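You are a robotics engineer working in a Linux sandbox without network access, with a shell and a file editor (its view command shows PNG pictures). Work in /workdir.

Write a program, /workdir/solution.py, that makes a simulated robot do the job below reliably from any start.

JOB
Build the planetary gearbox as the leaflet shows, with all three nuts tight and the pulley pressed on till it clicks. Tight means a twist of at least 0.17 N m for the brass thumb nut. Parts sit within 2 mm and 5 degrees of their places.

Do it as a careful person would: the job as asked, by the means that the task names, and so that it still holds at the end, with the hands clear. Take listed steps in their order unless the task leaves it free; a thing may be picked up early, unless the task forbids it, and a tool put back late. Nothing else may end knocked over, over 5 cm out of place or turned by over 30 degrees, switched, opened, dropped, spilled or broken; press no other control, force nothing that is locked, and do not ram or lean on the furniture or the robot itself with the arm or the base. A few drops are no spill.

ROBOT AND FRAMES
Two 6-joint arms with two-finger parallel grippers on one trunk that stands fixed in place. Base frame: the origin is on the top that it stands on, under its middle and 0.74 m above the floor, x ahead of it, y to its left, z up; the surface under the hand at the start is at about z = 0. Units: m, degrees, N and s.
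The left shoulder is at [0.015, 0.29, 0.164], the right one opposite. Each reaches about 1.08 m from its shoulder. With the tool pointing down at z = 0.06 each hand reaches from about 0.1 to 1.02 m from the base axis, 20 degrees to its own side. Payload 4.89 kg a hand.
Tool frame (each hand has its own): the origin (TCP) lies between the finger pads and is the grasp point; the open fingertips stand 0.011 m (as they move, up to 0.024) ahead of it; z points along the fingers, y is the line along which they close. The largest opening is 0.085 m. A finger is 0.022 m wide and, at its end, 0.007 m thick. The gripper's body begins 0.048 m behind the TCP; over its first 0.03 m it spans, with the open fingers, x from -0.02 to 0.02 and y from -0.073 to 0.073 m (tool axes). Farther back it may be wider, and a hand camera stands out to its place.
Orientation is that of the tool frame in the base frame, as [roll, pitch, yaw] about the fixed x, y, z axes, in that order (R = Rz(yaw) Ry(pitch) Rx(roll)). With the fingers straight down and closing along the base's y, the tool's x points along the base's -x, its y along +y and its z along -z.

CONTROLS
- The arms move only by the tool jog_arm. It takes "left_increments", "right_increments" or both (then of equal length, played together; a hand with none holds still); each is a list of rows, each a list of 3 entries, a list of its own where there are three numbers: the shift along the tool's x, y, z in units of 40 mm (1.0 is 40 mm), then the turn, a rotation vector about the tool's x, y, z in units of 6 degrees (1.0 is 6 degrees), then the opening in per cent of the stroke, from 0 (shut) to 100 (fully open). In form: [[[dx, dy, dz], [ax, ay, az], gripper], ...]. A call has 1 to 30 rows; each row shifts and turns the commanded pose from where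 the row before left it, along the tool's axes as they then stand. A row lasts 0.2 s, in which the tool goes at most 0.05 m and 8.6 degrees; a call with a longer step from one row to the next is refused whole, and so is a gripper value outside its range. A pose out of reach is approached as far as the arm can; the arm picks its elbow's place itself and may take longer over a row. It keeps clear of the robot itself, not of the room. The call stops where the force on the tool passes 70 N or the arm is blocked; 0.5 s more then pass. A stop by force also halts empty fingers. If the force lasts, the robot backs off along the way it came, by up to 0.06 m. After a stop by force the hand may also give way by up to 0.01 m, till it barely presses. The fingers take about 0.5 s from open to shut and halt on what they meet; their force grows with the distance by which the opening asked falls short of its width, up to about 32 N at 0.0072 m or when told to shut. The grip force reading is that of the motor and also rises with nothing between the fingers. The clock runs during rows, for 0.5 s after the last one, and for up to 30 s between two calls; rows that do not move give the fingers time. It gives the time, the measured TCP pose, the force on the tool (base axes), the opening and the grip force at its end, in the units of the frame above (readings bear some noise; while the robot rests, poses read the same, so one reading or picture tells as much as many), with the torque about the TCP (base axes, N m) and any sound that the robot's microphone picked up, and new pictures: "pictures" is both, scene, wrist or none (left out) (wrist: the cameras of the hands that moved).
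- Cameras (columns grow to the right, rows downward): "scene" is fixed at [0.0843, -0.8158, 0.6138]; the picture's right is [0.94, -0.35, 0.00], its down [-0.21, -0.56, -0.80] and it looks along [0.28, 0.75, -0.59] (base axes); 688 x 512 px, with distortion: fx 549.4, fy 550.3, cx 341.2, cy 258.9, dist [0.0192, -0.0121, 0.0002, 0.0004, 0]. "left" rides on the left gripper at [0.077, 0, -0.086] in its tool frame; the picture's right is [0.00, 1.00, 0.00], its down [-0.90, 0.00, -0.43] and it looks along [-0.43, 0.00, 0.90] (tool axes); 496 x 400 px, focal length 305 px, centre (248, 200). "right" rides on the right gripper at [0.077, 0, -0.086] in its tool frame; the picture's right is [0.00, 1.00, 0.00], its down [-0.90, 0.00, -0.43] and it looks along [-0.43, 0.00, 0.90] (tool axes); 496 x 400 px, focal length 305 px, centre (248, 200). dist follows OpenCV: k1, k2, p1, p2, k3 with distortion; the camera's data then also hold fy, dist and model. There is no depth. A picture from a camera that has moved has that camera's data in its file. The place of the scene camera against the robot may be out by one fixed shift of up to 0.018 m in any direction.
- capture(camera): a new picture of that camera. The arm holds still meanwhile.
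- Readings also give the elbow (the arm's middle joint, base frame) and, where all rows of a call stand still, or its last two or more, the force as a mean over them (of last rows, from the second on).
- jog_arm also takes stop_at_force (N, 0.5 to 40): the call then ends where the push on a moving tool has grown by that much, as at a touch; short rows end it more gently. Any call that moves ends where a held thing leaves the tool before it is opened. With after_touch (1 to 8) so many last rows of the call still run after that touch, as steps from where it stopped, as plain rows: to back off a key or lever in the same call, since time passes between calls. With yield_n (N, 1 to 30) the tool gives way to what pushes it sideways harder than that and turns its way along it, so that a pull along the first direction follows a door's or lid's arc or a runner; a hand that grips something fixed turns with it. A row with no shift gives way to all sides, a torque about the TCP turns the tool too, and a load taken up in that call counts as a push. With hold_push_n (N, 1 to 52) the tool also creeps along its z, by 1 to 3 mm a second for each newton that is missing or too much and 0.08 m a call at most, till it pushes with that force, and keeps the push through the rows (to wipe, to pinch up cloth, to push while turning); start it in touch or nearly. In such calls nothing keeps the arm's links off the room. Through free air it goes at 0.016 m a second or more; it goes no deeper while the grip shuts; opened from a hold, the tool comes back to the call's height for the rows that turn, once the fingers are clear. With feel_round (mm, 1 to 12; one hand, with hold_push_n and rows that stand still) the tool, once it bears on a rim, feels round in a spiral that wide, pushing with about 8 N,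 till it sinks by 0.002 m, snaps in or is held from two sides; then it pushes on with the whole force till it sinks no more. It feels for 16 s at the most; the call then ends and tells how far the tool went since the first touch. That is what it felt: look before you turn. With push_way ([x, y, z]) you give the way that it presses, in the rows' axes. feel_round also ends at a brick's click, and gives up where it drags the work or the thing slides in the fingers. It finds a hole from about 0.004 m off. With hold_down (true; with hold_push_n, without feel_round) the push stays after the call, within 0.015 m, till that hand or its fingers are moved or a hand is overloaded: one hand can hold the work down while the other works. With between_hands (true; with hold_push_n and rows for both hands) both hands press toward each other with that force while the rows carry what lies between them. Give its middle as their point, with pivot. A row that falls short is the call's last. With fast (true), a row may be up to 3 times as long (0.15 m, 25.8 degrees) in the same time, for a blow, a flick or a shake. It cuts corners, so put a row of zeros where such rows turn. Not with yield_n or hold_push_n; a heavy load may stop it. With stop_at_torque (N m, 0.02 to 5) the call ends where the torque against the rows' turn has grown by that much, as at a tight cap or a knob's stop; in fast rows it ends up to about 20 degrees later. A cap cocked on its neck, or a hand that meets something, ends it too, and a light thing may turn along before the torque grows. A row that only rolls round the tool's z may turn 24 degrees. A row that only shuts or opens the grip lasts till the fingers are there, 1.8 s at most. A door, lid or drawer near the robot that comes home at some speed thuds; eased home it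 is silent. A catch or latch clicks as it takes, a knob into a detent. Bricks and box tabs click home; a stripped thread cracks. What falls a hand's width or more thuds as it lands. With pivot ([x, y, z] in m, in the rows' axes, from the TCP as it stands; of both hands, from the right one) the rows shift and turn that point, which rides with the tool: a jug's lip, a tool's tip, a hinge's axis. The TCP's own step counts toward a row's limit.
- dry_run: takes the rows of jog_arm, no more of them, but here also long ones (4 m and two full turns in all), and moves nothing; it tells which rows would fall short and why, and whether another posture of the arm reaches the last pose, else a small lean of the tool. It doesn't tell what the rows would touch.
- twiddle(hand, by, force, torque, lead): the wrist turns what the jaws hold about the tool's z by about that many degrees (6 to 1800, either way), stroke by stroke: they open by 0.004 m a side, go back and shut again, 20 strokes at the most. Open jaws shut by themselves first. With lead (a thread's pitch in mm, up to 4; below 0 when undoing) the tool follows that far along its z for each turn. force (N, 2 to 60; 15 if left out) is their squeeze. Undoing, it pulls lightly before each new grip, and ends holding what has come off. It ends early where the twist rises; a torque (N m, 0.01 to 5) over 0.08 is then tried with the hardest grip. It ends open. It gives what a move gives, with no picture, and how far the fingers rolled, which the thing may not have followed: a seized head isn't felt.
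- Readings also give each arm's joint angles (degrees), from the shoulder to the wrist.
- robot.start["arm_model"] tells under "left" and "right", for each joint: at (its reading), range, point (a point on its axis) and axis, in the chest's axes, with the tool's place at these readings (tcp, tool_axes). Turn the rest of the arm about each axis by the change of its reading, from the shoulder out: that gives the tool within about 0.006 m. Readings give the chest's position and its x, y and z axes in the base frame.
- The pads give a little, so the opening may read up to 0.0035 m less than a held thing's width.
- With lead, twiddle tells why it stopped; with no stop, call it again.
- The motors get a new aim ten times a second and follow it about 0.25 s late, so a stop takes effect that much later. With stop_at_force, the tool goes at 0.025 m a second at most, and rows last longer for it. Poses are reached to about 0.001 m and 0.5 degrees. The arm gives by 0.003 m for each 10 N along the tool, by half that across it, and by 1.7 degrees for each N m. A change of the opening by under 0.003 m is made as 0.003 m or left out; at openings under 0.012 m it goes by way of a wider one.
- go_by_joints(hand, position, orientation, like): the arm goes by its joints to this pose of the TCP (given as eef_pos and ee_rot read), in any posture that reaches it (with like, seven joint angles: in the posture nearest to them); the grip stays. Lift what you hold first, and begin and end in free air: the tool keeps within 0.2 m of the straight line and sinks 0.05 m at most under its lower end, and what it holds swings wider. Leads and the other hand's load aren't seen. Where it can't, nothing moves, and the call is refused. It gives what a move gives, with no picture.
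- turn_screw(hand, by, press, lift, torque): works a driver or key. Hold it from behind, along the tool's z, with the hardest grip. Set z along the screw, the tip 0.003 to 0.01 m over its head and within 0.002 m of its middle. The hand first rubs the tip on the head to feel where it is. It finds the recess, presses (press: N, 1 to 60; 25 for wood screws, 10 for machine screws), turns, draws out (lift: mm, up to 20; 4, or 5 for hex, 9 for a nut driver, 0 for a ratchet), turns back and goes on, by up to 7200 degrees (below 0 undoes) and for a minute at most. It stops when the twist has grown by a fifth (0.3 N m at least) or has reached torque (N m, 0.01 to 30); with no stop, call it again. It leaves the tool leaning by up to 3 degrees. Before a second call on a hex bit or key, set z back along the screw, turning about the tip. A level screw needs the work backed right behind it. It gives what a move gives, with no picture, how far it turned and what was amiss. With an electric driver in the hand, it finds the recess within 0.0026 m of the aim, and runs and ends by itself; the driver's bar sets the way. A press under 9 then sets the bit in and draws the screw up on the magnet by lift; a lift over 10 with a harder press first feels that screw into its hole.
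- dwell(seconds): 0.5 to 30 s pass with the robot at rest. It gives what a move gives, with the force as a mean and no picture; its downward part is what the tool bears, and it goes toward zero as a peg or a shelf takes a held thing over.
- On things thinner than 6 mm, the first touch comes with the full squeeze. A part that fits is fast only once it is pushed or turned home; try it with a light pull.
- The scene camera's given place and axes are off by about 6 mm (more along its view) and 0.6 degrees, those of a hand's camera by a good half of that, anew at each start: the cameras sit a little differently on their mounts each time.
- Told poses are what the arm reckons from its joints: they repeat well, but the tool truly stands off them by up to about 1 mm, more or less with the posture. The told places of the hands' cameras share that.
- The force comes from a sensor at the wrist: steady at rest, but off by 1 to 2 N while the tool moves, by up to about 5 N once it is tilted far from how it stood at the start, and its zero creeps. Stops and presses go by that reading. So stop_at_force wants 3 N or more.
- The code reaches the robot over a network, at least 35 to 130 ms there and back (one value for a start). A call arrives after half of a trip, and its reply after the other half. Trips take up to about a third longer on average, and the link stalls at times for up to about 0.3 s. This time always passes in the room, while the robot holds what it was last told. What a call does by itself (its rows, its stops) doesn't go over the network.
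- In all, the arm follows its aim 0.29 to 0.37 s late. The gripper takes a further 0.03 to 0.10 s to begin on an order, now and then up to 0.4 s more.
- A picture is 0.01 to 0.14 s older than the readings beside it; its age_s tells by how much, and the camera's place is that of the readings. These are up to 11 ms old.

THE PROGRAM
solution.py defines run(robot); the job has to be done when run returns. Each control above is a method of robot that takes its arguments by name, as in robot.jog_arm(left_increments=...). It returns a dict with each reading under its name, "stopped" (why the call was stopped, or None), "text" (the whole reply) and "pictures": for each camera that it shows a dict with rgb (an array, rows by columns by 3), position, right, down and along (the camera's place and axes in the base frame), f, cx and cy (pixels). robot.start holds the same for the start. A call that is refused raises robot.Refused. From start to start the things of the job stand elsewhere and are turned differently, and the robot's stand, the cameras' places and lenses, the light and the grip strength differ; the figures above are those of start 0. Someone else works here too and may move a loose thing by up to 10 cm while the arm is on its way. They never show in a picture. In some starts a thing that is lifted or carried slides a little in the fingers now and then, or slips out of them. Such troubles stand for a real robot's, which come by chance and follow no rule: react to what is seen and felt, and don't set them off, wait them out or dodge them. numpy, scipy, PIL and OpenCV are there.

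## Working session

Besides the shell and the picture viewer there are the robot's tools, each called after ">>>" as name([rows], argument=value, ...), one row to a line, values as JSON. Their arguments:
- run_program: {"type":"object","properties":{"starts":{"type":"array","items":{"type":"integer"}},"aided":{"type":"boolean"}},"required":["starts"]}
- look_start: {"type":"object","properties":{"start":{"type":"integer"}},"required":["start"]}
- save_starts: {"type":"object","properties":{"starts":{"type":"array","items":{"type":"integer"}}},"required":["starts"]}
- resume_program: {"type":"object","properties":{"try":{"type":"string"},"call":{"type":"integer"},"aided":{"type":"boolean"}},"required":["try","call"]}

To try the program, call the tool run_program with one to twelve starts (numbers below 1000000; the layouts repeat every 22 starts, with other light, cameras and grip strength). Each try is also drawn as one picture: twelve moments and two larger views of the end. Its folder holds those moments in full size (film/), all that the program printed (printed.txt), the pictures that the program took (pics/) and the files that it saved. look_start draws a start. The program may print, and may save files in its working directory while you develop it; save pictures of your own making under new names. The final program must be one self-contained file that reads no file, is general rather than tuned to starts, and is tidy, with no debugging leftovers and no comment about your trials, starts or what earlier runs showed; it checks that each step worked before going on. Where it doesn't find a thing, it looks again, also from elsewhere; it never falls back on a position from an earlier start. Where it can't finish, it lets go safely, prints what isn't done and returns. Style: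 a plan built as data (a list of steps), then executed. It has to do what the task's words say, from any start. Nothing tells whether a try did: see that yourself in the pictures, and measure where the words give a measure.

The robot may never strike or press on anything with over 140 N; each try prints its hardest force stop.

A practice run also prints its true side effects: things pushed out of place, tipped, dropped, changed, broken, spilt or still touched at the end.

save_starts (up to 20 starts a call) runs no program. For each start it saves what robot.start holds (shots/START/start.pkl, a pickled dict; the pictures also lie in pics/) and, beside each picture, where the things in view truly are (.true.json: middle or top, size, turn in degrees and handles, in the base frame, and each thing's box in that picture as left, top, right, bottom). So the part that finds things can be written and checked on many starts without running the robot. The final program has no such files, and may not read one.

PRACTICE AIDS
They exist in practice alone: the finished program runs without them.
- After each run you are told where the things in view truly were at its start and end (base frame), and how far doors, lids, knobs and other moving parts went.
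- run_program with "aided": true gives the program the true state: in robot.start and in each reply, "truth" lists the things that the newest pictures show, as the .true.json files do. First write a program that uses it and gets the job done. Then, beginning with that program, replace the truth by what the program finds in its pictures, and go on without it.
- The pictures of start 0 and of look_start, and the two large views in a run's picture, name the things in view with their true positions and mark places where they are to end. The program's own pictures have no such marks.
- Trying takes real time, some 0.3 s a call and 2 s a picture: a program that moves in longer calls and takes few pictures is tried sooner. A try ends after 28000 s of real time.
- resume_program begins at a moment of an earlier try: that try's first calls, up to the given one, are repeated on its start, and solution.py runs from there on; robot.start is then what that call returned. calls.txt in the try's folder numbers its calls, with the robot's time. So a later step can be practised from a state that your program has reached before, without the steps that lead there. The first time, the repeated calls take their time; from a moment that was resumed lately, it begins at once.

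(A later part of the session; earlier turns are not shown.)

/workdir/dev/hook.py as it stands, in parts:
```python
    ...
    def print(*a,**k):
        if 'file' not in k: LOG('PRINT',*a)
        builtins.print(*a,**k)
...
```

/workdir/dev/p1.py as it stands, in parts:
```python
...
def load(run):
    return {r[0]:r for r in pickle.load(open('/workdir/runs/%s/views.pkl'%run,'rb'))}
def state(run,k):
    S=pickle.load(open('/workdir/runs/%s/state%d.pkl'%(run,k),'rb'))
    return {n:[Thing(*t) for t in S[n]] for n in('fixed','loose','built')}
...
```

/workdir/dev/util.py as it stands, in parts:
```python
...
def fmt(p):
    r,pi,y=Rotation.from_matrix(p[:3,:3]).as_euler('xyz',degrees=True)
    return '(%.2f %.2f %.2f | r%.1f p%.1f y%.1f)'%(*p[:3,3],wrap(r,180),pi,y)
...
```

```bash
cd /workdir; cat src/p5_table.py
```

```text
# ---------------------------------------------------------------- the work on the table

CRUISE = 125.0
LOOSE_KINDS = ("housing", *NECKS, "shaft rest")
SPOTS = spread((160, 360), step=20) + [310, 0, 0]
FLANGED = ("housing", "ring gear", "cover")

# Rounds of (x, distance to the side, height, yaw) from which each hand looks the table over.
SURVEYS = (((470, 230, 300, 180), (310, 230, 300, 180), (140, 170, 300, 180)),
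           ((520, 400, 300, 150), (330, 400, 240, 100), (440, 110, 290, 180), (300, 110, 230, 200), (170, 130, 230, 130)))


def merit(thing):
    return (thing.score + 0.1 * (lean_of(thing.pose) < 5)) * (1 + 0.4 * thing.detail)


class Table:
    """What lies where, and the two arms that look at it and move it."""

    def __init__(self, robot):
        readings = dict(robot.start)
        self.arms = [Arm(robot, side, readings) for side in ("left", "right")]
        self.fixed = [Thing("stand", np.eye(4))]
        self.loose, self.built = [], []
        self.load, self.width, self.landing = None, 0.0, None
        self.kept_free = np.empty((0, 3))
        self.surveys = itertools.cycle(SURVEYS[::-1])

    # ---- moving about

    def obstacles(self, without=None):
        points = [thing.skin for thing in self.fixed + self.loose + self.built if thing is not without]
        behind = [thing.skin[::5] * [1, 1, share] for thing in self.fixed for share in (0.1, 0.4, 0.7)]
        return np.vstack(points + behind)

    def lifted_clear(self, pose, points, margin):
        """The pose raised till the hand and its load keep the margin from everything."""
        gap = self.arm.gap if self.load else STROKE
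        while min(self.arm.clearance(pose, gap, points, self.load)) < margin and pose[2, 3] < 420:
            pose = raised(pose, 8)
        return pose

    def route(self, goal):
        """Poses to the goal over whatever is in the way; a load is carried low and slowly."""
        arm, points = self.arm, self.obstacles()
        step, margin, slope = (20, 15, 1.2) if self.load else (40, 24, 0.7)
        way = [arm.tool] + arm.sweep(arm.tool, goal, step)
        if self.load:
            way[1:-1] = [at_height(pose, min(way[0][2, 3], goal[2, 3])) for pose in way[1:-1]]
        else:
            way = [at_height(pose, max(pose[2, 3], CRUISE)) for pose in way]
        heights = np.array([self.lifted_clear(pose, points, margin)[2, 3] for pose in way])
        run = np.cumsum([0, *(norm((a - b)[:2, 3]) for a, b in zip(way, way[1:]))])
        heights = (heights - slope * abs(run - run[:, None])).max(1)
        return [at_height(pose, z) for pose, z in zip(way, heights)] + [goal]

    def travel(self, goal, look=False):
        go = self.arm.look if look else self.arm.move
        with self.watching_load():
            return go(*self.route(goal), step=32 if self.load else 49)

    def look_from(self, pose):
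        if not self.load:
            self.arm.opening = STROKE
        return self.travel(self.lifted_clear(pose, self.obstacles(), 15), look=True)

    def park(self):
        spot = tool_down(450, self.arm.sign * 600, 300, 180 + self.arm.sign * 40)
        if norm((self.arm.tool - spot)[:3, 3]) > 20:
            self.travel(spot)

    def use(self, arm):
        if arm is not self.arm:
            self.park()
            self.arm = arm

    # ---- looking

    def take_in(self, view, kinds=LOOSE_KINDS):
        """Brings the list of loose things up to date with a view; gives those found in it."""
        self.loose = [thing for thing in self.loose if not is_gone(thing, view)]
        cut_off = [thing for thing in self.loose if 0 < view.share_shown(thing) < 0.9]
        found = detect(view, kinds, self.fixed + self.built + cut_off)
        for new in found:
            rivals = [old for old in self.loose
                      if norm((old.middle - new.middle)[:2]) < max(0.8 * old.shape.radius, 0.8 * new.shape.radius, 12)]
            if all(merit(new) > merit(old) for old in rivals):
                self.loose = [old for old in self.loose if old not in rivals] + [new]
        LOG("found", [(t.kind, fmt(t.pose), round(t.score, 2)) for t in found])  #D
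        return found

    def survey_views(self, stations):
        views = []
        for arm in sorted(self.arms, key=lambda a: a is not self.arm):
            self.use(arm)
            views += [(arm, self.look_from(tool_down(x, arm.sign * y, z, arm.sign * yaw))) for x, y, z, yaw in stations]
        return views

    def take_in_all(self, views, kinds=LOOSE_KINDS):
        """Takes in a survey; what it shows overrules what was known before."""
        self.loose = [replace(thing, score=thing.score / 2, detail=0) if thing.kind in kinds else thing for thing in self.loose]
        for view in views:
            self.take_in(view, kinds)
        self.loose = [thing for thing in self.loose if not any(is_gone(thing, view) for view in views)]

    def look_around(self):
        """The first look: finds the leaflet and the parts, and the true places of the two hand cameras."""
        for self.arm in self.arms:
            self.arm.move(at_height(self.arm.tool, max(300, self.arm.tool[2, 3])))
        self.use(self.arms[0])
        taken = self.survey_views(SURVEYS[0])
        self.fixed[1:] = [find_leaflet([view for _, view in taken])]
        self.take_in_all([view for _, view in taken], FLANGED)
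        for arm in self.arms[::-1]:
            self.use(arm)
            self.calibrate()
        views = [View(view.picture, view.tool, arm.mount, view.gap) for arm, view in taken]
        self.fixed[1:] = fit(self.fixed[1:], views, reaches=(9, 6, 4, 3))
        self.loose = []
        self.take_in_all(views)

    def views_round(self, part):
        """Poses from which the camera sees the part from all sides; near the arm's base they lean away from it."""
        arm = self.arm
        out = part.middle[:2] - arm.base
        for lean in (0, 12, 24, 36):
            top = nudged(frame(*part.middle), turn=lean * np.r_[unit(heading(out) + 90), 0])
            poses = [top @ tool_down(0, 0, z, arm.plane(out) + 180 + turn) @ frame(back)
                     for turn, back, z in ((-100, 0, 85), (-30, -20, 170), (30, -45, 75), (100, 0, 85))]
            if all(map(arm.suits, poses)):
                return poses
        return []

    def calibrate(self):
        """Finds the camera's place on the hand, by looking at one large part from all sides."""
        arm = self.arm
        for _ in range(4):
            parts = [t for t in self.loose if t.kind in FLANGED and t.score > 0.45 and self.views_round(t)]
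            if parts:
                part = max(parts, key=lambda thing: (thing.kind == "housing", thing.score))
                mount = find_mount(part, [self.look_from(pose) for pose in self.views_round(part)])
                if mount is not None:
                    arm.mount = mount
                    return
                self.loose.remove(part)
            self.take_in_all([view for _, view in self.survey_views(next(self.surveys))], FLANGED)
            self.use(arm)
        raise Trouble(f"the {arm.side} hand's camera could not be calibrated")

    def candidate(self, kind):
        """The likeliest loose part of this kind; the table is looked over again if none is known."""
        for _ in range(3):
            known = [thing for thing in self.loose if thing.kind == kind]
            if known:
                return max(known, key=lambda t: min(t.score, 0.45) + 0.15 * (lean_of(t.pose) < 5)
                           + 0.05 * (self.arm.sign * t.middle[1] > 0))
            self.take_in_all([view for _, view in self.survey_views(next(self.surveys))])
        raise Missing(f"no {kind} is to be seen")

    def inspect(self, hold):
        """Measures the part from close by, from the side from which it is to be taken."""
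        part, arm = hold.part, self.arm
        station = nudged(hold.tool, part.middle - hold.tool[:3, 3]) @ frame(-25, 0, -85 - part.shape.radius / 2)
        view = self.look_from(station)
        self.loose = [t for t in self.loose if t.kind != part.kind or norm(t.middle - part.middle) > 5]
        found = [thing for thing in self.take_in(view) if thing.kind == part.kind]
        found += [thing for thing in [refined(part, view)] if thing.score > 0.55]
        near = [thing for thing in found if norm(thing.middle - part.middle) < 30]
        if not near:
            self.look_near(part.middle)
            raise Trouble(f"the {part.kind} is not where it was")
        nearest = max(near, key=lambda thing: thing.score)
        self.loose = [thing for thing in self.loose if norm(thing.middle - nearest.middle) > 8] + [nearest]
        return nearest

    def look_near(self, point):
        """Takes in the surroundings of a point from higher up."""
        self.take_in(self.look_from(self.arm.overlook(point)))

    # ---- taking and setting down

    def best_hold(self, part, *choices):
        """The best hold of the first of the choices, as (holds, arms), that has one; its arm is then in use."""
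        points = self.obstacles(part)
        for holds, arms in choices:
            rated = []
            for hold, arm in itertools.product(holds if arms else (), arms):
                for spare in (14, 7) if arm.suits(hold.tool) else ():
                    apart, above = arm.clearance(hold.tool, hold.width + spare, points)
                    if apart > 2 and above > 0.3:
                        cost = (hold.cost - min(apart, 10) - spare / 4 + abs(arm.polar(hold.tool)[3]) / 40
                                + 3 * (arm is not self.arm) - arm.sign * part.middle[1] / 100)
                        rated.append(replace(hold, cost=cost, spare=spare, arm=arm))
                        break
            for hold in sorted(rated, key=lambda h: h.cost)[:20]:
                self.use(hold.arm)
                if hold.arm.reaches(hold.tool):
                    return hold
        raise Trouble(f"the {part.kind} cannot be gripped where it lies")

    def choose_hold(self, part, tip, fitters, arms):
        """The best way for one of the arms to take the part: so that a fitter can fit it, else as a relay."""
        return self.best_hold(part, (fitting_holds(part, tip), [arm for arm in arms if arm in fitters]),
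                              (relay_holds(part), arms))

    def pick(self, part, hold):
        arm = self.arm
        back = finger_reach(hold.width) - apply(inv(hold.tool), part.skin)[:, 2].min() + 10
        arm.opening = hold.width + hold.spare
        arm.move(*self.route(hold.tool @ frame(z=-back - 15)), hold.tool @ frame(z=-back), step=40)
        blocked = arm.jog(hold.tool, step=4.5, stop_at_force=5)["stopped"]
        if not blocked:
            arm.grip(0)
        LOG("grip", round(arm.gap, 1), arm.read("grasp_force"), "err", fmt(inv(hold.tool) @ arm.tool), blocked)  #D
        if blocked or not -3.5 < arm.gap - hold.width < 2:
            self.let_go(hold.width + hold.spare, back + 10)
            self.look_near(part.middle)
            raise Trouble(f"the fingers did not get hold of the {part.kind}")
        self.loose.remove(part)
        arm.clicked = False
        held = inv(arm.tool) @ hold.part.pose
        self.load, self.width = hold.part.at(nudged(held, (inv(hold.tool) @ hold.part.pose - held)[1, 3] * Y)), arm.gap
        self.landing = on_table(part.shape, np.eye(4)) if hold.landing is None else hold.landing

    @contextmanager
    def watching_load(self):
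        """If the part has left the fingers in the enclosed moves, looks where it has fallen and raises Trouble."""
        try:
            yield
        finally:
            if self.load and self.arm.gap < self.width - 3.5:
                lost, self.load = self.load.at(self.arm.tool @ self.load.pose), None
                LOG("SLIP", lost.kind, fmt(lost.pose), "gearbox", self.built and (lost.middle - self.built[0].middle).round(), said(self.arm))  #D
                self.look_near(lost.middle)
                LOG("  lies", truth_of(self.arm, lost))  #D
                raise Trouble(f"the {lost.kind} slipped out of the fingers")

    def let_go(self, opening, retreat):
        self.arm.grip(opening)
        self.load = None
        self.arm.move(self.arm.tool @ frame(z=-retreat), step=20)

    def set_down(self, fitters):
        """Sets the load down on a free spot from which one of the fitters can take it."""
        arm, load, points = self.arm, self.load, self.obstacles()
        away = norm((SPOTS - (arm.tool @ load.pose)[:3, 3])[:, :2], axis=1)
        room = cKDTree(np.vstack([points, self.kept_free])[:, :2]).query(SPOTS[:, :2])[0] - load.shape.radius
        ease = np.minimum(np.max([a.ease(SPOTS) for a in fitters], axis=0), arm.own_side(SPOTS))
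        costs = away - 8 * np.minimum(room, 40) + 1e3 * (room < 12) + 1e3 * (ease < 20) + 300 * (away < 35)
        rated = []
        for k, yaw in itertools.product(np.argsort(costs)[:12], range(0, 360, 30)):
            pose = frame(*SPOTS[k], yaw) @ self.landing
            tool = pose @ inv(load.pose)
            if arm.suits(tool):
                apart, above = arm.clearance(tool, self.width + 12, points)
                if apart > 6 and above > 0.3:
                    rated.append((costs[k] + abs(arm.polar(tool)[3] - arm.polar(arm.tool)[3]) - 5 * apart, pose, tool))
        for _, pose, tool in sorted(rated, key=lambda r: r[0])[:20]:
            if arm.reaches(tool):
                self.travel(raised(tool, 16))
                with self.watching_load():
                    arm.jog(raised(tool, -4), step=1.8, stop_at_force=3 + WEIGHTS.get(load.kind, 0))
                LOG("set down", load.kind, fmt(pose), "err", fmt(inv(tool) @ arm.tool))  #D
                self.let_go(self.width + 12, finger_reach(self.width) - load.skin[:, 2].min() + 10)
                self.loose.append(Thing(load.kind, pose, score=1.0))
                return
        raise Trouble(f"there is no free spot for the {load.kind}")

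    def take(self, part, tip, fitters):
        """Takes a part; tells whether it is now held so that it can be fitted."""
        part = self.inspect(self.choose_hold(part, tip, fitters, self.arms))
        hold = self.choose_hold(part, tip, fitters, [self.arm])
        LOG("hold", self.arm.side, fmt(hold.tool), hold.width, hold.spare, "relay" if hold.landing is not None else "direct", "part", fmt(part.pose))  #D
        self.pick(part, hold)
        if hold.landing is not None:
            self.set_down(fitters or self.arms)
        return hold.landing is None

    def lane_for(self, part, goals):
        """Points along the straight way by which the part can slide to one of the goals with the fewest other
        parts in its way, and those parts."""
        rated = []
        for goal in goals:
            lane = np.linspace(part.pose[:3, 3], goal, 20)
            tree, here = cKDTree(lane[:, :2]), part.middle[:2]
            met = [thing for thing in self.fixed + self.loose if thing is not part and (
                tree.query(thing.skin[:, :2])[0] < np.minimum(norm(thing.skin[:, :2] - here, axis=1) - 1, part.shape.radius + 12)).any()]
            if all(thing.kind in NECKS for thing in met):
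                rated.append((norm(goal[:2] - here) + 150 * len(met), lane, met))
        if not rated:
            raise Trouble(f"there is no way to a free spot for the {part.kind}")
        return min(rated, key=lambda r: r[0])[1:]

    def tow(self, housing, goals):
        """Draws the housing, which is too heavy to carry, to one of the goals, or takes one part out of its way."""
        lane, met = self.lane_for(housing, goals)
        LOG("lane", lane[[0, -1]].round().tolist(), [(t.kind, t.middle.round().tolist()) for t in met])  #D
        if met:
            self.kept_free = np.vstack([lifted(disc(housing.shape.radius + 5, point[:2]), 0) for point in lane])
            self.take(met[0], 0, [])
            return
        way = (lane[-1] - lane[0]) / norm(lane[-1] - lane[0])
        housing = self.inspect(self.best_hold(housing, (towing_holds(housing, way), self.arms)))
        self.pick(housing, self.best_hold(housing, (towing_holds(housing, way), [self.arm])))
        arm, pads = self.arm, [0, 0, finger_reach(self.width) - 8]
        self.load, self.kept_free = None, np.empty((0, 3))
        arm.jog(nudged(arm.tool, (lane[-1] + STUD_CIRCLE * way - apply(arm.tool, pads)) * [1, 1, 0]), step=8)
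        housing = housing.at(frame(*(apply(arm.tool, pads) - STUD_CIRCLE * way)[:2], 0, yaw_of(housing.pose)))
        self.loose.append(housing)
        self.let_go(self.width + 14, 60)
        self.loose[-1] = relocate(housing, self.look_from(arm.overlook(housing.middle)), 40)
        LOG("towed", fmt(housing.pose), fmt(self.loose[-1].pose), self.loose[-1].score)  #D
```

```bash
cd /workdir; cat src/p6_build.py; cat dev/hook.py dev/util.py dev/p1.py dev/sum.sh mk.sh
```

```text
# ---------------------------------------------------------------- the plan

@dataclass(frozen=True)
class Step:
    """One part to fit. Heights are above the housing's foot: seat is that of the part's foot when it is home,
    entry that at which it can first meet the gearbox. The fingertips hold it tip above its foot."""
    kind: str
    action: str
    tip: float = 0.0
    seat: float = 0.0
    entry: float = 0.0
    place: tuple = (0.0, 0.0)
    rides_on: str = "housing"


PLAN = [
    Step("housing", "stand"),
    Step("large bearing", "seat", 6.8, 8, 14),
    Step("carrier", "seat", 30.5, 1, 20),
    *[Step("pin", "seat", 14, 24, 30, tuple(hole), "carrier") for hole in PIN_HOLES],
    Step("ring gear", "seat", 3, 30, 69),
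    *[Step("planet gear", "seat", 14.5, 30, 54, tuple(hole), "carrier") for hole in PIN_HOLES],
    Step("sun gear", "seat", 27, 30, 43),
    Step("cover", "seat", 19.5, 44, 89),
    *[Step("thumb nut", "screw", 5.5, 62, 69, tuple(stud)) for stud in STUDS],
    Step("small bearing", "seat", 6.0, 66, 89),
    Step("pulley", "seat", 2.0, 78, 89),
    Step("pulley", "press"),
]
ATTEMPTS = 12
NUT_TORQUES = (0.24, 0.2)
PRESS_FORCES = (20, 32, 45)
HOME_WITHIN = 1.5


class Gearbox(Table):
    """Carries out the steps of the plan."""

    def part(self, kind):
        return next(thing for thing in self.built if thing.kind == kind)

    def all_of(self, *kinds):
        return [thing for thing in self.built if thing.kind in kinds]

    def shift(self, things, moved):
        """Moves things of the gearbox as a fit has moved the first of them."""
        motion = moved.pose @ inv(things[0].pose)
        for thing in things:
            thing.pose = motion @ thing.pose

    def measure(self, view):
        """Brings the gearbox's place, and the turn of its carrier, up to date; tells whether it was found."""
        held = [self.load.at(view.tool @ self.load.pose)] if self.load else []
        top = self.all_of(*FLANGED)[-1]
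        others = held + [thing for thing in self.built if thing is not top]
        moved, = fit([search(top, view, spread((5, 5), step=1), (-2, 0, 2), others)], [view], others=others)
        score = edge_score(moved, view, others)
        LOG("gearbox by", top.kind, fmt(inv(top.pose) @ moved.pose), round(score, 2))  #D
        if score < 0.4:
            return False
        self.shift([top] + others[len(held):], moved)
        if self.all_of("carrier") and not self.all_of("cover"):
            rotor = self.all_of("carrier", "pin", "planet gear")
            others = held + [thing for thing in self.built if thing not in rotor]
            marks = self.all_of("carrier", "pin")
            turns = [rotor[0].pose @ frame(yaw=turn) @ inv(rotor[0].pose) for turn in range(-30, 31, 2)]
            best = max(turns, key=lambda turn: sum(
                edge_score(t.at(turn @ t.pose), view, others) for t in marks) - abs(yaw_of(turn)) / 300)
            moved = fit([t.at(best @ t.pose) for t in marks], [view], (0.5, 0.5, 0, 0, 0, 3), others + rotor[len(marks):])
            self.shift(rotor, moved[0])
            LOG("carrier", fmt(inv(self.built[0].pose) @ rotor[0].pose))  #D
            for planet in self.all_of("planet gear"):
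                around = held + [thing for thing in self.built if thing is not planet]
                planet.pose = search(planet, view, spread((1, 1)), np.arange(-12, 12, 1.5), around).pose
        return True

    def seat_of(self, step):
        """The pose in which the part is home; gears are turned so that their teeth mesh."""
        housing = self.built[0].pose
        place = apply(self.part(step.rides_on).pose, [*step.place, 0])[:2]
        yaw = yaw_of(housing)
        if step.kind == "planet gear":
            bearing = heading(place - housing[:2, 3])
            yaw = bearing - (bearing - yaw_of(self.part("ring gear").pose) - 90) * RING_TEETH / PLANET_TEETH
        if step.kind == "sun gear":
            phases = []
            for planet in self.all_of("planet gear"):
                bearing = heading((planet.pose - housing)[:2, 3])
                facing = yaw_of(planet.pose) - bearing - 180
                phases.append(SUN_TEETH * bearing + 180 - facing * PLANET_TEETH)
            LOG("sun phases", wrap(np.array(phases)).round())  #D
            yaw = heading(unit(np.array(phases)).sum(0)) / SUN_TEETH
        return frame(*place, step.seat, yaw)

    def fitting_pose(self, step):
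        """Of the turns at which the part is the same, the seat that leaves the hand most room."""
        arm, seat, points, rated = self.arm, self.seat_of(step), self.obstacles(), []
        for turn in np.arange(0, 360, self.load.shape.period or 10):
            turned = seat @ frame(yaw=turn)
            tool = turned @ inv(self.load.pose)
            if arm.suits(tool):
                apart, twist = arm.clearance(tool, self.width + 7, points)[0], arm.polar(tool)[3]
                rated.append((min(apart, 6) - abs(twist) / 100 - abs(twist - arm.polar(arm.tool)[3]) / 50, turned))
        if not rated:
            raise Trouble(f"the {step.kind} cannot be fitted the way it is held")
        return max(rated, key=lambda r: r[0])[1]

    def fitters(self, step):
        """The arms that can work at the step's seat."""
        return [arm for arm in self.arms if arm.ease(self.seat_of(step)[:3, 3]) > 5]

    def held_in(self, view):
        """Measures how the part sits in the fingers; tells whether it is still straight and firmly held."""
        tool, expected = view.tool, self.load.at(view.tool @ self.load.pose)
        wide, spin = float(expected.shape.radius > 30), 3 * bool(expected.shape.period)
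        across, _, down = tool[:3, :3].T
        pads = tool @ frame(z=finger_reach(self.width) - 4)

        def slid(swing, play):
            swung = expected.at(pads @ frame(pitch=swing) @ inv(pads) @ expected.pose)
            return search(swung, view, spread((play, 5), (across, down)) + 5 * down)

        def score(thing):
            return edge_score(thing, view)

        best, = fit([search(expected, view, spread((1.5,), [across]))], [view], (1, 1, wide, wide, wide, spin))
        other, = fit([slid(0, 1)], [view], (0.5, 0.5, 1, 1, 1, spin))
        if max(score(best), score(other)) < 0.5:
            other, = fit([max((slid(swing, 3) for swing in range(-45, 46, 3)), key=score)], [view], (1, 1, 1, 2, 2, spin))
        LOG("held", fmt(self.load.pose), "best", fmt(inv(tool) @ best.pose), "other", fmt(inv(tool) @ other.pose), np.round([score(best), score(other)], 2), truth_of(self.arm, expected), expected.middle.round(1))  #D
        if score(other) > max(score(best) + 0.1, 0.42):
            self.load = self.load.at(inv(tool) @ other.pose)
            return norm(other.middle - expected.middle) < 2 and lean_of(other.pose) < 2
        if score(best) > 0.42:
            self.load = self.load.at(inv(tool) @ best.pose)
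        return True

    def line_up(self, step):
        """Takes a look from beside the gearbox and brings the part over its seat. Gives the tool's pose for the
        part at home, or None if the part has to be taken anew."""
        arm, radius = self.arm, self.load.shape.radius
        top = max(thing.skin[:, 2].max() for thing in self.built) + 16
        tool = at_height(self.fitting_pose(step), top) @ inv(self.load.pose)
        over = tool_down(*self.built[0].middle[:2], tool[2, 3], yaw_of(tool))
        stations = [over @ frame(*-min(60 + radius, 82) * unit(a)) for a in ((0,) if radius > 30 else range(-75, 76, 25))]
        view = self.look_from(min(filter(arm.suits, stations), key=lambda s: norm((s - arm.tool)[:2, 3]), default=over))
        if not self.held_in(view):
            return None
        if not self.measure(view):
            self.find_gearbox()
            self.travel(at_height(self.fitting_pose(step), top) @ inv(self.load.pose))
        home = self.fitting_pose(step) @ inv(self.load.pose)
        above = raised(home, step.entry - step.seat + 5)
        with self.watching_load():
            arm.move(*arm.sweep(arm.tool, at_height(home, arm.tool[2, 3]), 26), raised(above, 6), above, step=27)
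            arm.settle(above)
        return home

    def find_gearbox(self):
        """Looks for the gearbox from higher up, after it was not where it had been."""
        top = self.all_of(*FLANGED)[-1]
        view = self.look_from(self.arm.overlook(top.middle))
        found = relocate(top, view, 110)
        if found.score > 0.35:
            self.shift([top] + [thing for thing in self.built if thing is not top], found)
        if not self.measure(view):
            raise Trouble("the gearbox is not to be seen")

    def lower(self, home):
        """Lowers the part till it bears; gives how far the tool then stands above home."""
        arm = self.arm
        with self.watching_load():
            arm.jog(at_height(arm.tool, home[2, 3] - 2.5), step=1.6, rest=2, stop_at_force=5)
        LOG("lowered", fmt(inv(home) @ arm.tool), arm.read("wrist_force"))  #D
        return arm.tool[2, 3] - home[2, 3]

    def rub(self, radius, push):
        """Leads the part round a small circle under a light push, and rocks it about its axis."""
        arm, period = self.arm, self.load.shape.period
        axis, rock = arm.tool @ self.load.pose, period and min(180 / period, period / 3)
        circle = [nudged(axis, [*radius * unit(a), 0], rock * unit(a)[1] * Z) for a in range(0, 450, 45)]
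        with self.watching_load():
            arm.jog(*[pose @ inv(self.load.pose) for pose in (*circle, axis)], rest=2, hold_push_n=push)
        LOG("rubbed", radius, fmt(inv(axis) @ arm.tool @ self.load.pose), arm.read("wrist_force"))  #D

    def work_in(self, home):
        """Lowers the part to its home, and feels for the way in where it catches; tells whether it got there."""
        fruitless, left = 0, self.lower(home)
        while left > HOME_WITHIN and fruitless < 3:
            if fruitless < 2:
                self.rub(*((0.7, 6), (1.4, 10))[fruitless])
            else:
                self.arm.jog(rest=3, hold_push_n=10, feel_round=3)
                LOG("felt", fmt(inv(home) @ self.arm.tool), said(self.arm))  #D
            before, left = left, self.lower(home)
            fruitless = 0 if before - left > HOME_WITHIN else fruitless + 1
        return left <= HOME_WITHIN

    def push_home(self, step, home):
        """Works the part in, with a last firm push if it stops just short."""
        if not self.work_in(home):
            return False
        if self.arm.tool[2, 3] - home[2, 3] > HOME_WITHIN / 2:
            self.rub(0.5, 12)
            self.lower(home)
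        return True

    def run_down(self, step, home):
        """Runs the nut down its stud and tightens it; if it binds on the way, takes it off again."""
        arm, torque = self.arm, NUT_TORQUES[0]
        if not self.work_in(raised(home, step.entry - step.seat - 1.2)):
            return False
        for _ in range(7):
            stopped = self.twiddle(1800, lead=1.0, torque=torque)["stopped"]
            LOG("twiddled", fmt(inv(home) @ arm.tool), said(arm), arm.read("wrist_torque"))  #D
            if stopped and arm.tool[2, 3] - home[2, 3] > 2:
                break
            if stopped and "torque asked for" in stopped:
                return True
            torque = NUT_TORQUES[1] if stopped else torque
            arm.move(at_height(arm.tool, max(home[2, 3], arm.tool[2, 3])))
        for _ in range(4):
            self.twiddle(-1800, lead=-1.0)
            LOG("undone", fmt(inv(home) @ arm.tool), said(arm))  #D
            if arm.gap < self.width + 2:
                break
        arm.grip(0)
        return False

    def twiddle(self, degrees, **options):
        with self.watching_load():
            reply = self.arm.call("twiddle", hand=self.arm.side, by=degrees, force=15, **options)
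        self.arm.opening = self.arm.gap
        return reply

    def confirm(self, placed):
        """Looks whether the part sits in its seat; if so, it stays a part of the gearbox."""
        arm, others = self.arm, list(self.built)
        self.built.append(placed)
        middle, height = self.built[0].middle[:2], max(placed.skin[:, 2].max(), 50) + 75
        inward = heading(middle - placed.middle[:2])
        stations = [tool_down(*middle, height, yaw) @ frame(-25) for yaw in (yaw_of(arm.tool), *inward + np.array([0, 50, -50, 110]))]
        for station in [stations[0], *filter(arm.suits, stations[1:])]:
            view = self.look_from(station)
            self.measure(view)
            seen, = fit([placed], [view], (1, 1, 0.2, 0.5, 0.5, 5 * bool(placed.shape.period)), others)
            LOG("placed", fmt(inv(placed.pose) @ seen.pose), round(edge_score(seen, view, others), 2), truth_of(arm, placed))  #D
            if edge_score(seen, view, others) > 0.42 and norm((seen.middle - placed.middle)[:2]) < 2.2:
                return True
        self.built.pop()
        return False

    def fit_part(self, step, insert):
        """Takes the step's part, inserts it and checks that it is home."""
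        if not self.take(self.candidate(step.kind), step.tip, self.fitters(step)):
            return False
        for _ in range(2):
            home = self.line_up(step)
            if home is None:
                break
            placed = self.load.at(home @ self.load.pose)
            if insert(step, home):
                self.let_go(max(self.width + 7, self.arm.opening), placed.shape.height - step.tip + 10)
                return self.confirm(placed)
            with self.watching_load():
                self.arm.move(at_height(self.arm.tool, home[2, 3] + step.entry - step.seat + 10), step=4)
        return False

    # ---- the actions of the plan: each makes one attempt, and tells whether the step is done

    def stand(self, step):
        """Has the housing stand where a hand can reach all of its seats."""
        def margin(places):
            return np.minimum(np.max([arm.ease(places) for arm in self.arms], axis=0) - 60, places[..., 0] - 160)

        housing = self.candidate(step.kind)
        if margin(housing.middle) < 0:
            self.tow(housing, SPOTS[margin(SPOTS) > 15])
            return False
        self.loose.remove(housing)
        self.built.append(housing)
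        return True

    def seat(self, step):
        return self.fit_part(step, self.push_home)

    def screw(self, step):
        return self.fit_part(step, self.run_down)

    def press(self, step):
        """Presses the part on with the shut fingertips, harder each time, till it has clicked."""
        arm, part = self.arm, self.part(step.kind)
        touch = tool_down(*part.middle[:2], part.skin[:, 2].max() + finger_reach(0), yaw_of(arm.tool))
        arm.grip(0)
        arm.move(at_height(touch, arm.tool[2, 3]), raised(touch, 8))
        arm.jog(raised(touch, -4), step=1.6, rest=2, stop_at_force=5)
        LOG("touched", fmt(inv(touch) @ arm.tool), arm.read("wrist_force"), arm.clicked)  #D
        for force in PRESS_FORCES:
            arm.jog(rest=10, hold_push_n=force)
            LOG("pressed", force, fmt(inv(touch) @ arm.tool), arm.read("wrist_force"), arm.clicked)  #D
            if arm.clicked:
                break
        arm.jog(raised(touch, 60), step=20)
        return arm.clicked

    def put_aside(self):
        """Sets down what the hand holds."""
        if self.load:
            self.set_down([self.arm])

    def carry_out(self, step):
        attempt, trouble = getattr(self, step.action), f"no attempt with the {step.kind} worked"
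        for _ in range(ATTEMPTS):
            try:
                self.put_aside()
                if attempt(step):
                    return
            except (Trouble, self.arm.robot.Refused) as error:
                trouble = error
                print(f"{step.kind}: {error}; trying again")
        raise Missing(trouble)

    def withdraw(self):
        """Sets down what is held and takes the hand away."""
        for action in (self.put_aside, self.park):
            try:
                action()
            except (Trouble, self.arm.robot.Refused) as error:
                print(f"while withdrawing: {error}")


def run(robot):
    gearbox, remaining = Gearbox(robot), list(PLAN)
    gearbox, remaining = HOOK(gearbox, remaining)  #D
    try:
        if not gearbox.loose:  #D
            gearbox.look_around()  #D
        #F gearbox.look_around()
        while remaining:
            SAVE(gearbox, remaining)  #D
            gearbox.carry_out(remaining[0])
            remaining.pop(0)
    except (Trouble, Missing, robot.Refused) as error:
        print(f"Stopped: {error}. Not done: {', '.join(step.kind for step in remaining)}.")
    gearbox.withdraw()
    if not remaining:
        print("The gearbox is built.")

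import pickle,sys,time,traceback
RESUME=None; STOP=99; SKIP=()
_G={}; _T0=time.time()
def LOG(*a):
    print('[%d %.0fs %.0fr]'%(_G['robot'].n,_G['rd'].get('time_s',0),time.time()-_T0),*a,file=_G['log'])
def said(arm): return [l[:150] for l in arm.readings['text'].split('\n') if not l.startswith(('left','right','time','chest','pictures'))]
def truth_of(arm,t):
    c=[q for q in arm.readings.get('truth',[]) if NAMES.get(q['name'],q['name'])==t.kind]
    if c: q=min(c,key=lambda q:norm(np.array(q['centre'][:2])*1000-t.middle[:2])); return q['centre'],q['foot_top_z'],q['yaw'],q['tilt']
def HOOK(g,rem):
    _G.update(robot=g.arm.robot,rd=g.arm.readings,views=[])
    if RESUME:
        S=pickle.load(open(RESUME,'rb')); g.arm.robot.n=S['n']; rem=rem[S['k']:]
        for k in('fixed','loose','built'): setattr(g,k,[Thing(*t) for t in S[k]])
        for a in g.arms: a.mount,a.opening=S[a.side]
        g.arm=g.arms[S['arm']]
    return g,[s for s in rem if PLAN.index(s) not in SKIP]
def SAVE(g,rem):
    k=PLAN.index(rem[0]); LOG('=====',k,rem[0].kind)
    pickle.dump(dict(n=_G['robot'].n,k=k,arm=g.arms.index(g.arm),**{a.side:(a.mount,a.opening) for a in g.arms},**{n:[(t.kind,t.pose,t.score,t.detail) for t in getattr(g,n)] for n in('fixed','loose','built')}),open('state%d.pkl'%k,'wb'))
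    if k>=STOP: raise Missing('dev stop')
_look=Arm.look
def look(self,*p,**o):
    v=_look(self,*p,**o); _G['views'].append((_G['robot'].n,self.side,v.rgb,v.tool,v.mount,v.gap,self.readings.get('truth'))); return v
Arm.look=look
_call=Arm.call
def call(self,c,**k):
    r=_call(self,c,**k); x=[l for l in said(self) if 'changed by as much' not in l and c!='twiddle']
    if x: LOG('   said',x)
    return r
Arm.call=call
_run=run
def run(robot):
    _G['log']=open('log.txt','w',buffering=1); r=Counting(robot)
    if RESUME: r.start=dict(r.start,arm_model=pickle.load(open('/workdir/shots/0/start.pkl','rb'))['arm_model'])
    global print
    import builtins
    def print(*a,**k):
        if 'file' not in k: LOG('PRINT',*a)
        builtins.print(*a,**k)
    try: _run(r)
    except Exception: traceback.print_exc(file=_G['log']); raise
    finally: pickle.dump(_G['views'],open('views.pkl','wb'))
def QUICK():
    PLAN[12:15]=[replace(s,action='seat',seat=67.8,entry=70) for s in PLAN[12:15]]
import pickle,sys
NAMES={'gearbox housing':'housing','planet carrier':'carrier','planet pin':'pin','gearbox cover':'cover','brass thumb nut':'thumb nut','belt pulley':'pulley'}
def truths(tr):
    out=[]
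    for t in tr:
        k=NAMES.get(t['name'],t['name']); p=frame(t['centre'][0]*1000,t['centre'][1]*1000,t['foot_top_z'][0]*1000,t['yaw'])
        if k in('housing','ring gear','cover'): p=p@frame(0,-5.7)
        if k=='carrier': p=p@frame(0,6.7)
        out.append((k,p))
    return out
def fmt(p):
    r,pi,y=Rotation.from_matrix(p[:3,:3]).as_euler('xyz',degrees=True)
    return '(%.2f %.2f %.2f | r%.1f p%.1f y%.1f)'%(*p[:3,3],wrap(r,180),pi,y)
class Counting:
    def __init__(s,r): s.r=r; s.start=r.start; s.Refused=r.Refused; s.n=0; s.log=[]
    def __getattr__(s,k):
        def f(**kw):
            s.n+=1; return getattr(s.r,k)(**kw)
        return f
import sys,pickle,time; sys.path[:0]=['/workdir','/workdir/dev']
import solution as core; from solution import *
core.LOG=print
exec(open('/workdir/dev/util.py').read())
def V(r):
    return View(dict(rgb=r[2],f=305.,cx=248.,cy=200.),r[3],r[4],r[5])
def load(run):
    return {r[0]:r for r in pickle.load(open('/workdir/runs/%s/views.pkl'%run,'rb'))}
def state(run,k):
    S=pickle.load(open('/workdir/runs/%s/state%d.pkl'%(run,k),'rb'))
    return {n:[Thing(*t) for t in S[n]] for n in('fixed','loose','built')}
def draw(v,things,z=2,occl=True):
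    im=cv2.resize(v.rgb[...,::-1].copy(),None,fx=z,fy=z,interpolation=cv2.INTER_CUBIC)
    for t in things:
        _,px,_=v.edges(t,[o for o in things if o is not t] if occl else ())
        for p in px: cv2.circle(im,tuple(np.round((p+.5)*z-.5).astype(int)),1,(0,0,255),-1)
    return im
core.fmt=fmt
for r in "$@"; do echo "== $r"; grep -E "=====|rubbed|felt|placed|lowered|PRINT|set down|twiddled|pressed" runs/$r/log.txt | sed -E 's/^\[([0-9]+) ([0-9]+)s [0-9]+r\] //' | awk '/=====/{printf " |%s",$2} /^lowered/{printf " L%.1f",$4} /^rubbed/{printf " R"} /^felt/{printf " FEEL"} /^set down/{printf " relay"} /^twiddled/{printf " T%.1f",$4} /^pressed/{printf " F%s",$2} /^placed/{printf " P%s",$9} /PRINT/{printf " [%s]",substr($0,7,60)}'; echo; done
# sh mk.sh dev "<extra line>"  |  sh mk.sh final
cd /workdir; cat src/p[1-9]_*.py | grep -v '#D$' | sed 's/#F //' > core.py
if [ "$1" = final ]; then cp core.py solution.py; else (cat src/p[1-9]_*.py dev/util.py dev/hook.py; echo "$2") > solution.py; fi
```

```bash
cd /workdir; ls runs/ | tail -30; ls runs/020_start30; awk '/===== 15/,0' runs/020_start30/log.txt | cut -c1-330
```

```text
013_start1
013_start17
013_start2
013_start5
014_start1
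015_start17
015_start2
015_start3
015_start8
016_start13
016_start21
016_start6
016_start8
017_start14
017_start15
017_start16
017_start8
018_start30
018_start52
018_start8
019_start30
019_start8
020_start0
020_start10
020_start11
020_start30
020_start37
020_start4
020_start7
020_start9
calls.txt
film
film.png
log.txt
pics
printed.txt
solution.py
state0.pkl
state1.pkl
state10.pkl
state11.pkl
state12.pkl
state13.pkl
state14.pkl
state15.pkl
state16.pkl
state17.pkl
state2.pkl
state3.pkl
state4.pkl
state5.pkl
state6.pkl
state7.pkl
state8.pkl
state9.pkl
views.pkl
[277 640s 586r] ===== 15 small bearing
[280 651s 593r] found [('small bearing', '(237.18 -185.85 0.00 | r0.0 p0.0 y0.3)', np.float64(0.81))]
[281 651s 594r] hold right (237.18 -185.85 24.70 | r0.0 p0.0 y-134.7) 32 14 relay part (237.18 -185.85 0.00 | r0.0 p0.0 y0.3)
[284 658s 597r] grip 31.7 30.7 err (-0.12 -0.19 -0.00 | r-0.2 p0.0 y0.2) None
[287 663s 602r] set down small bearing (290.00 -160.00 0.00 | r0.0 p0.0 y0.3) err (0.05 0.30 0.10 | r0.0 p0.0 y0.0)
[293 678s 610r] found [('small bearing', '(289.72 -159.46 -0.00 | r0.0 p0.0 y0.5)', np.float64(0.82))]
[294 678s 611r] hold left (289.72 -159.46 29.70 | r0.0 p0.0 y120.5) 32 14 direct part (289.72 -159.46 -0.00 | r0.0 p0.0 y0.5)
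[297 684s 614r] grip 32.0 30.5 err (-0.23 -0.28 -0.80 | r0.3 p-0.5 y0.1) None
[298 689s 619r] held (0.50 0.00 30.49 | r0.6 p0.0 y119.9) best (0.43 0.04 30.49 | r0.6 p0.0 y119.9) other (-0.52 0.06 31.60 | r-0.1 p0.2 y119.9) [0.71 0.71] ([0.219, 0.053, 0.11], [0.105, 0.116], -99.0, 1) [218.4  53.  110.2]
[298 689s 619r] gearbox by cover (0.25 0.19 0.00 | r0.0 p0.0 y-0.9) 0.7
[301 696s 629r] lowered (-0.36 -0.19 -3.90 | r-0.1 p-0.0 y-0.1) [ 0.4 -0.5 -0.2]
[302 700s 641r] rubbed 0.7 (0.69 -0.45 -4.00 | r-0.1 p0.0 y-0.0) [ 0.2 -1.8  5.7]
[303 701s 645r] lowered (-1.01 0.26 0.10 | r-0.1 p-0.0 y-0.1) [-0.1 -0.6  0.8]
[306 706s 649r] gearbox by cover (-0.45 -0.47 0.00 | r0.0 p0.0 y0.3) 0.65
[306 706s 649r] placed (0.09 -0.18 0.01 | r-0.1 p-0.0 y0.0) 0.82 ([0.198, 0.126, 0.071], [0.066, 0.076], -90.0, 0)
[306 706s 649r] ===== 16 pulley
[309 715s 656r] found [('pulley', '(461.45 -239.98 0.00 | r0.0 p0.0 y-1.0)', np.float64(0.79))]
[310 715s 657r] hold right (461.46 -239.97 24.50 | r0.0 p0.0 y-166.7) 34 14 relay part (461.46 -239.97 0.00 | r0.0 p0.0 y-1.7)
[313 722s 660r] grip 34.0 31.0 err (0.02 0.18 -0.20 | r0.2 p-0.2 y0.1) None
[316 727s 664r] set down pulley (450.00 -160.00 0.00 | r-0.0 p0.0 y-1.7) err (0.24 -0.33 0.00 | r-0.0 p-0.0 y0.0)
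[322 742s 674r] found []
[323 745s 676r] found []
[323 745s 676r] PRINT pulley: the pulley is not where it was; trying again
[334 788s 704r] found []
[334 788s 704r] found []
[334 788s 705r] found []
[334 788s 705r] found [('shaft rest', '(271.08 117.24 0.00 | r0.0 p0.0 y83.5)', np.float64(0.8))]
[334 788s 706r] found [('shaft rest', '(270.92 117.97 0.00 | r0.0 p0.0 y83.5)', np.float64(0.53))]
[334 788s 706r] found []
[334 788s 707r] found []
[334 788s 707r] found []
[334 788s 708r] found [('shaft rest', '(476.03 -249.18 0.00 | r0.0 p0.0 y100.7)', np.float64(0.36)), ('pulley', '(419.44 -175.88 0.00 | r0.0 p0.0 y-1.0)', np.float64(0.69))]
[334 788s 709r] found [('pulley', '(419.44 -176.05 17.00 | r-90.0 p0.0 y-84.5)', np.float64(0.43))]
[338 806s 720r] found [('pulley', '(414.12 -178.28 0.00 | r0.0 p0.0 y1.4)', np.float64(0.78))]
[339 806s 721r] hold left (414.12 -178.28 25.50 | r0.0 p0.0 y166.4) 34 14 direct part (414.12 -178.28 0.00 | r0.0 p0.0 y1.4)
[342 814s 725r] grip 34.0 30.5 err (0.02 -0.44 0.30 | r-0.2 p-0.2 y-0.0) None
[343 819s 731r] held (0.07 0.00 25.20 | r-0.1 p-0.2 y165.0) best (0.33 0.03 25.20 | r-0.1 p-0.2 y165.0) other (-0.48 -0.04 26.09 | r-0.5 p0.2 y165.0) [0.6 0.6] None [231.4  56.6 114.2]
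[343 819s 731r] gearbox by cover (-0.27 0.12 0.00 | r0.0 p0.0 y0.6) 0.66
[347 826s 738r] lowered (0.16 -0.25 -9.00 | r-0.0 p-0.1 y-0.0) [0.2 0.4 0.7]
[348 829s 752r] rubbed 0.7 (0.43 -0.30 -9.30 | r0.0 p0.1 y0.0) [-1.2  1.   5.8]
[349 830s 757r] lowered (-0.27 -0.48 0.30 | r-0.0 p0.0 y-0.0) [-0.4  0.2  1.2]
[352 835s 762r] gearbox by cover (0.15 0.30 0.00 | r0.0 p0.0 y-0.1) 0.64
[352 835s 762r] placed (0.29 -0.33 0.08 | r0.0 p0.2 y0.0) 0.78 None
[352 835s 762r] ===== 17 pulley
[355 840s 767r] touched (-0.44 -0.61 0.74 | r0.2 p0.1 y-0.0) [ 0.3 -0.4  0.6] False
[356 842s 777r]    said ['heard: snap']
[356 842s 777r] pressed 20 (-0.85 -1.02 1.74 | r0.1 p0.2 y-0.0) [-4.1  3.6 20.9] True
[358 849s 783r] PRINT The gearbox is built.
```

```bash
cd /workdir; tail -70 runs/020_start30/calls.txt | cut -c1-250; python3 -c "
import sys; sys.path.insert(0,'dev')
from p1 import *
S=state('020_start30',16)
for n in S:
    for t in S[n]: print(n,t.kind,fmt(t.pose))
"
```

```text
289 665.3 s jog_arm
290 670.1 s jog_arm
291 670.1 s dry_run
292 676.9 s jog_arm
293 678.1 s jog_arm
294 678.6 s dry_run
295 680.7 s jog_arm
296 682.2 s jog_arm
297 683.9 s jog_arm
298 688.7 s jog_arm
299 691.0 s jog_arm
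300 692.0 s jog_arm
301 696.5 s jog_arm
302 699.8 s jog_arm
303 701.0 s jog_arm
304 702.1 s jog_arm
305 703.2 s jog_arm
306 705.5 s jog_arm
307 710.9 s jog_arm
308 711.0 s dry_run
309 715.3 s jog_arm
310 716.2 s dry_run
311 718.3 s jog_arm
312 720.4 s jog_arm
313 721.6 s jog_arm
314 721.8 s dry_run
315 724.1 s jog_arm
316 726.9 s jog_arm
317 728.0 s jog_arm
318 729.3 s jog_arm
319 733.6 s jog_arm
320 733.7 s dry_run
321 740.5 s jog_arm
322 741.8 s jog_arm
323 745.1 s jog_arm
324 750.8 s jog_arm
325 754.1 s jog_arm
326 758.3 s jog_arm
327 761.0 s jog_arm
328 764.7 s jog_arm
329 769.6 s jog_arm
330 773.8 s jog_arm
331 777.1 s jog_arm
332 781.2 s jog_arm
333 783.9 s jog_arm
334 787.7 s jog_arm
335 798.4 s jog_arm
336 798.4 s dry_run
337 805.2 s jog_arm
338 806.4 s jog_arm
339 807.9 s dry_run
340 810.0 s jog_arm
341 811.9 s jog_arm
342 813.6 s jog_arm
343 819.2 s jog_arm
344 821.4 s jog_arm
345 822.5 s jog_arm
346 823.6 s jog_arm
347 825.5 s jog_arm
348 828.9 s jog_arm
349 830.1 s jog_arm
350 831.2 s jog_arm
351 832.5 s jog_arm
352 834.8 s jog_arm
353 836.3 s jog_arm
354 837.6 s jog_arm
355 839.8 s jog_arm
356 842.5 s jog_arm
357 844.2 s jog_arm
358 849.1 s jog_arm
fixed stand (0.00 0.00 0.00 | r0.0 p0.0 y0.0)
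fixed leaflet (513.89 -35.35 0.00 | r0.0 p-54.0 y3.4)
loose carrier (587.31 156.46 36.94 | r37.0 p-0.9 y-52.3)
loose pulley (461.52 -239.85 0.00 | r0.0 p0.0 y-0.3)
built housing (198.00 125.79 0.00 | r0.0 p0.0 y101.1)
built large bearing (198.00 125.79 8.00 | r0.0 p0.0 y1.1)
built carrier (198.14 125.21 1.00 | r0.0 p0.0 y-20.6)
built pin (224.77 129.64 24.00 | r0.0 p0.0 y0.1)
built pin (180.99 146.07 24.00 | r0.0 p0.0 y-50.9)
built pin (188.65 99.94 24.00 | r0.0 p0.0 y-20.7)
built ring gear (198.00 125.79 30.00 | r0.0 p0.0 y101.1)
built planet gear (224.78 130.14 30.00 | r0.0 p0.0 y-10.9)
built planet gear (179.97 145.56 30.00 | r0.0 p0.0 y-11.5)
built planet gear (189.14 99.92 30.00 | r0.0 p0.0 y10.5)
built sun gear (198.00 125.79 30.00 | r0.0 p0.0 y12.2)
built cover (198.00 125.79 44.00 | r0.0 p0.0 y101.1)
built thumb nut (145.00 115.43 67.80 | r0.0 p0.0 y-8.9)
built thumb nut (233.47 85.08 67.80 | r0.0 p0.0 y21.1)
built thumb nut (215.53 176.87 67.80 | r0.0 p0.0 y41.1)
built small bearing (198.00 125.79 66.00 | r0.0 p0.0 y21.1)
```

```bash
cd /workdir; cat dev/sv.py; python3 dev/sv.py 020_start30 309 322 323 325 329 332 333 334 338 -s 0.8; ls runs/020_start30/film; head -c 600 runs/020_start30/calls.txt
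```

```text
# python dev/sv.py run n1 n2 ... [-s scale] -> v/sv.png
import pickle,sys,numpy as np,cv2
a=sys.argv[1:]; sc=1.0
if '-s' in a: i=a.index('-s'); sc=float(a[i+1]); del a[i:i+2]
V=pickle.load(open('/workdir/runs/%s/views.pkl'%a[0],'rb')); ns=list(map(int,a[1:]))
if not ns: print([(v[0],v[1][0]) for v in V]); sys.exit()
ims=[]
for v in V:
    if v[0] in ns:
        im=cv2.resize(v[2][...,::-1].copy(),None,fx=sc,fy=sc,interpolation=cv2.INTER_CUBIC); cv2.putText(im,'%d %s'%(v[0],v[1]),(4,16),0,0.6,(0,0,255),2); ims.append(im)
w=3 if sc<=1 else 2
while len(ims)%w and len(ims)>w: ims.append(ims[0]*0)
cv2.imwrite('/workdir/v/sv.png',np.vstack([np.hstack(ims[i:i+w]) for i in range(0,len(ims),w)]))
00_0s.png
01_27s.png
02_94s.png
03_121s.png
04_154s.png
05_194s.png
06_273s.png
07_340s.png
08_425s.png
09_526s.png
10_727s.png
11_849s.png
1 1.1 s jog_arm
2 2.4 s jog_arm
3 6.7 s jog_arm
4 9.6 s jog_arm
5 12.5 s jog_arm
6 15.5 s jog_arm
7 20.6 s jog_arm
8 24.5 s jog_arm
9 27.4 s jog_arm
10 30.4 s jog_arm
11 40.2 s jog_arm
12 44.1 s jog_arm
13 47.8 s jog_arm
14 51.6 s jog_arm
15 57.7 s jog_arm
16 64.2 s jog_arm
17 68.2 s jog_arm
18 71.9 s jog_arm
19 75.7 s jog_arm
20 94.0 s dry_run
21 99.1 s jog_arm
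22 100.5 s dry_run
23 102.4 s jog_arm
24 104.5 s jog_arm
25 105.8 s jog_arm
26 106.3 s dry_run
27 109.3 s jog_arm
28 112.1 s jog_arm
29 113.2 s jog_arm
30 114.5 s jog_arm
31 117.8 s dry_run
32 120.7 s jog_arm
33 123.9 s dry_run
34 125.
```

View /workdir/v/sv.png

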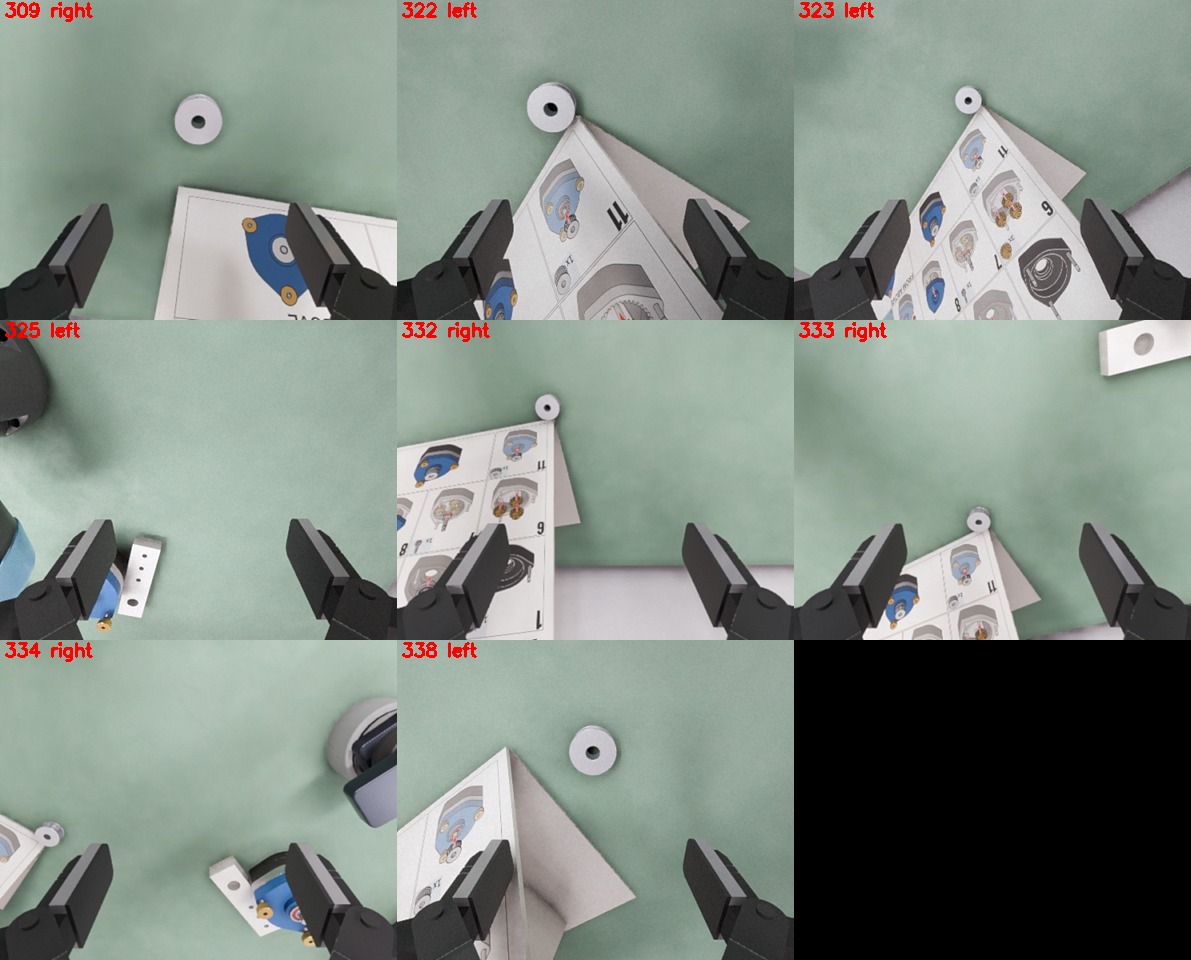

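```bash
cd /workdir; ls shots; cat dev/c1.py; python3 - <<'E'
import json,glob
for s in (8,30):
  for f in glob.glob('/workdir/shots/%d/**/*.true.json'%s,recursive=True):
    d=json.load(open(f)); 
    d=d if isinstance(d,list) else d.get('things',d)
    for t in d:
        if 'leaf' in t['name'] or 'nest' in t['name'] or 'rest' in t['name']: print(f,t)
E
```

```text
0
1
10
11
12
13
14
15
16
17
18
19
2
20
21
22
25
3
4
5
6
7
8
9
from p1 import *
import json
class R: pass
for n in range(22):
    st=pickle.load(open('/workdir/shots/%d/start.pkl'%n,'rb')); r=R(); r.start=st
    g=Gearbox(r); tr=json.load(open('/workdir/shots/%d/pics/000_scene.true.json'%n))
    tr=tr if isinstance(tr,list) else tr.get('things',tr)
    T=[Thing(k,p) for k,p in truths(tr) if k in FLANGED]
    s=''
    for t in T:
        s+=' %s(%4d,%4d)'%(t.kind[:4],*t.middle[:2])
        for g.arm in g.arms:
            p=g.views_round(t); s+=' %3s'%('%d'%(180-lean_of(p[0])+.5) if p else '-')
    print(n,s)
```

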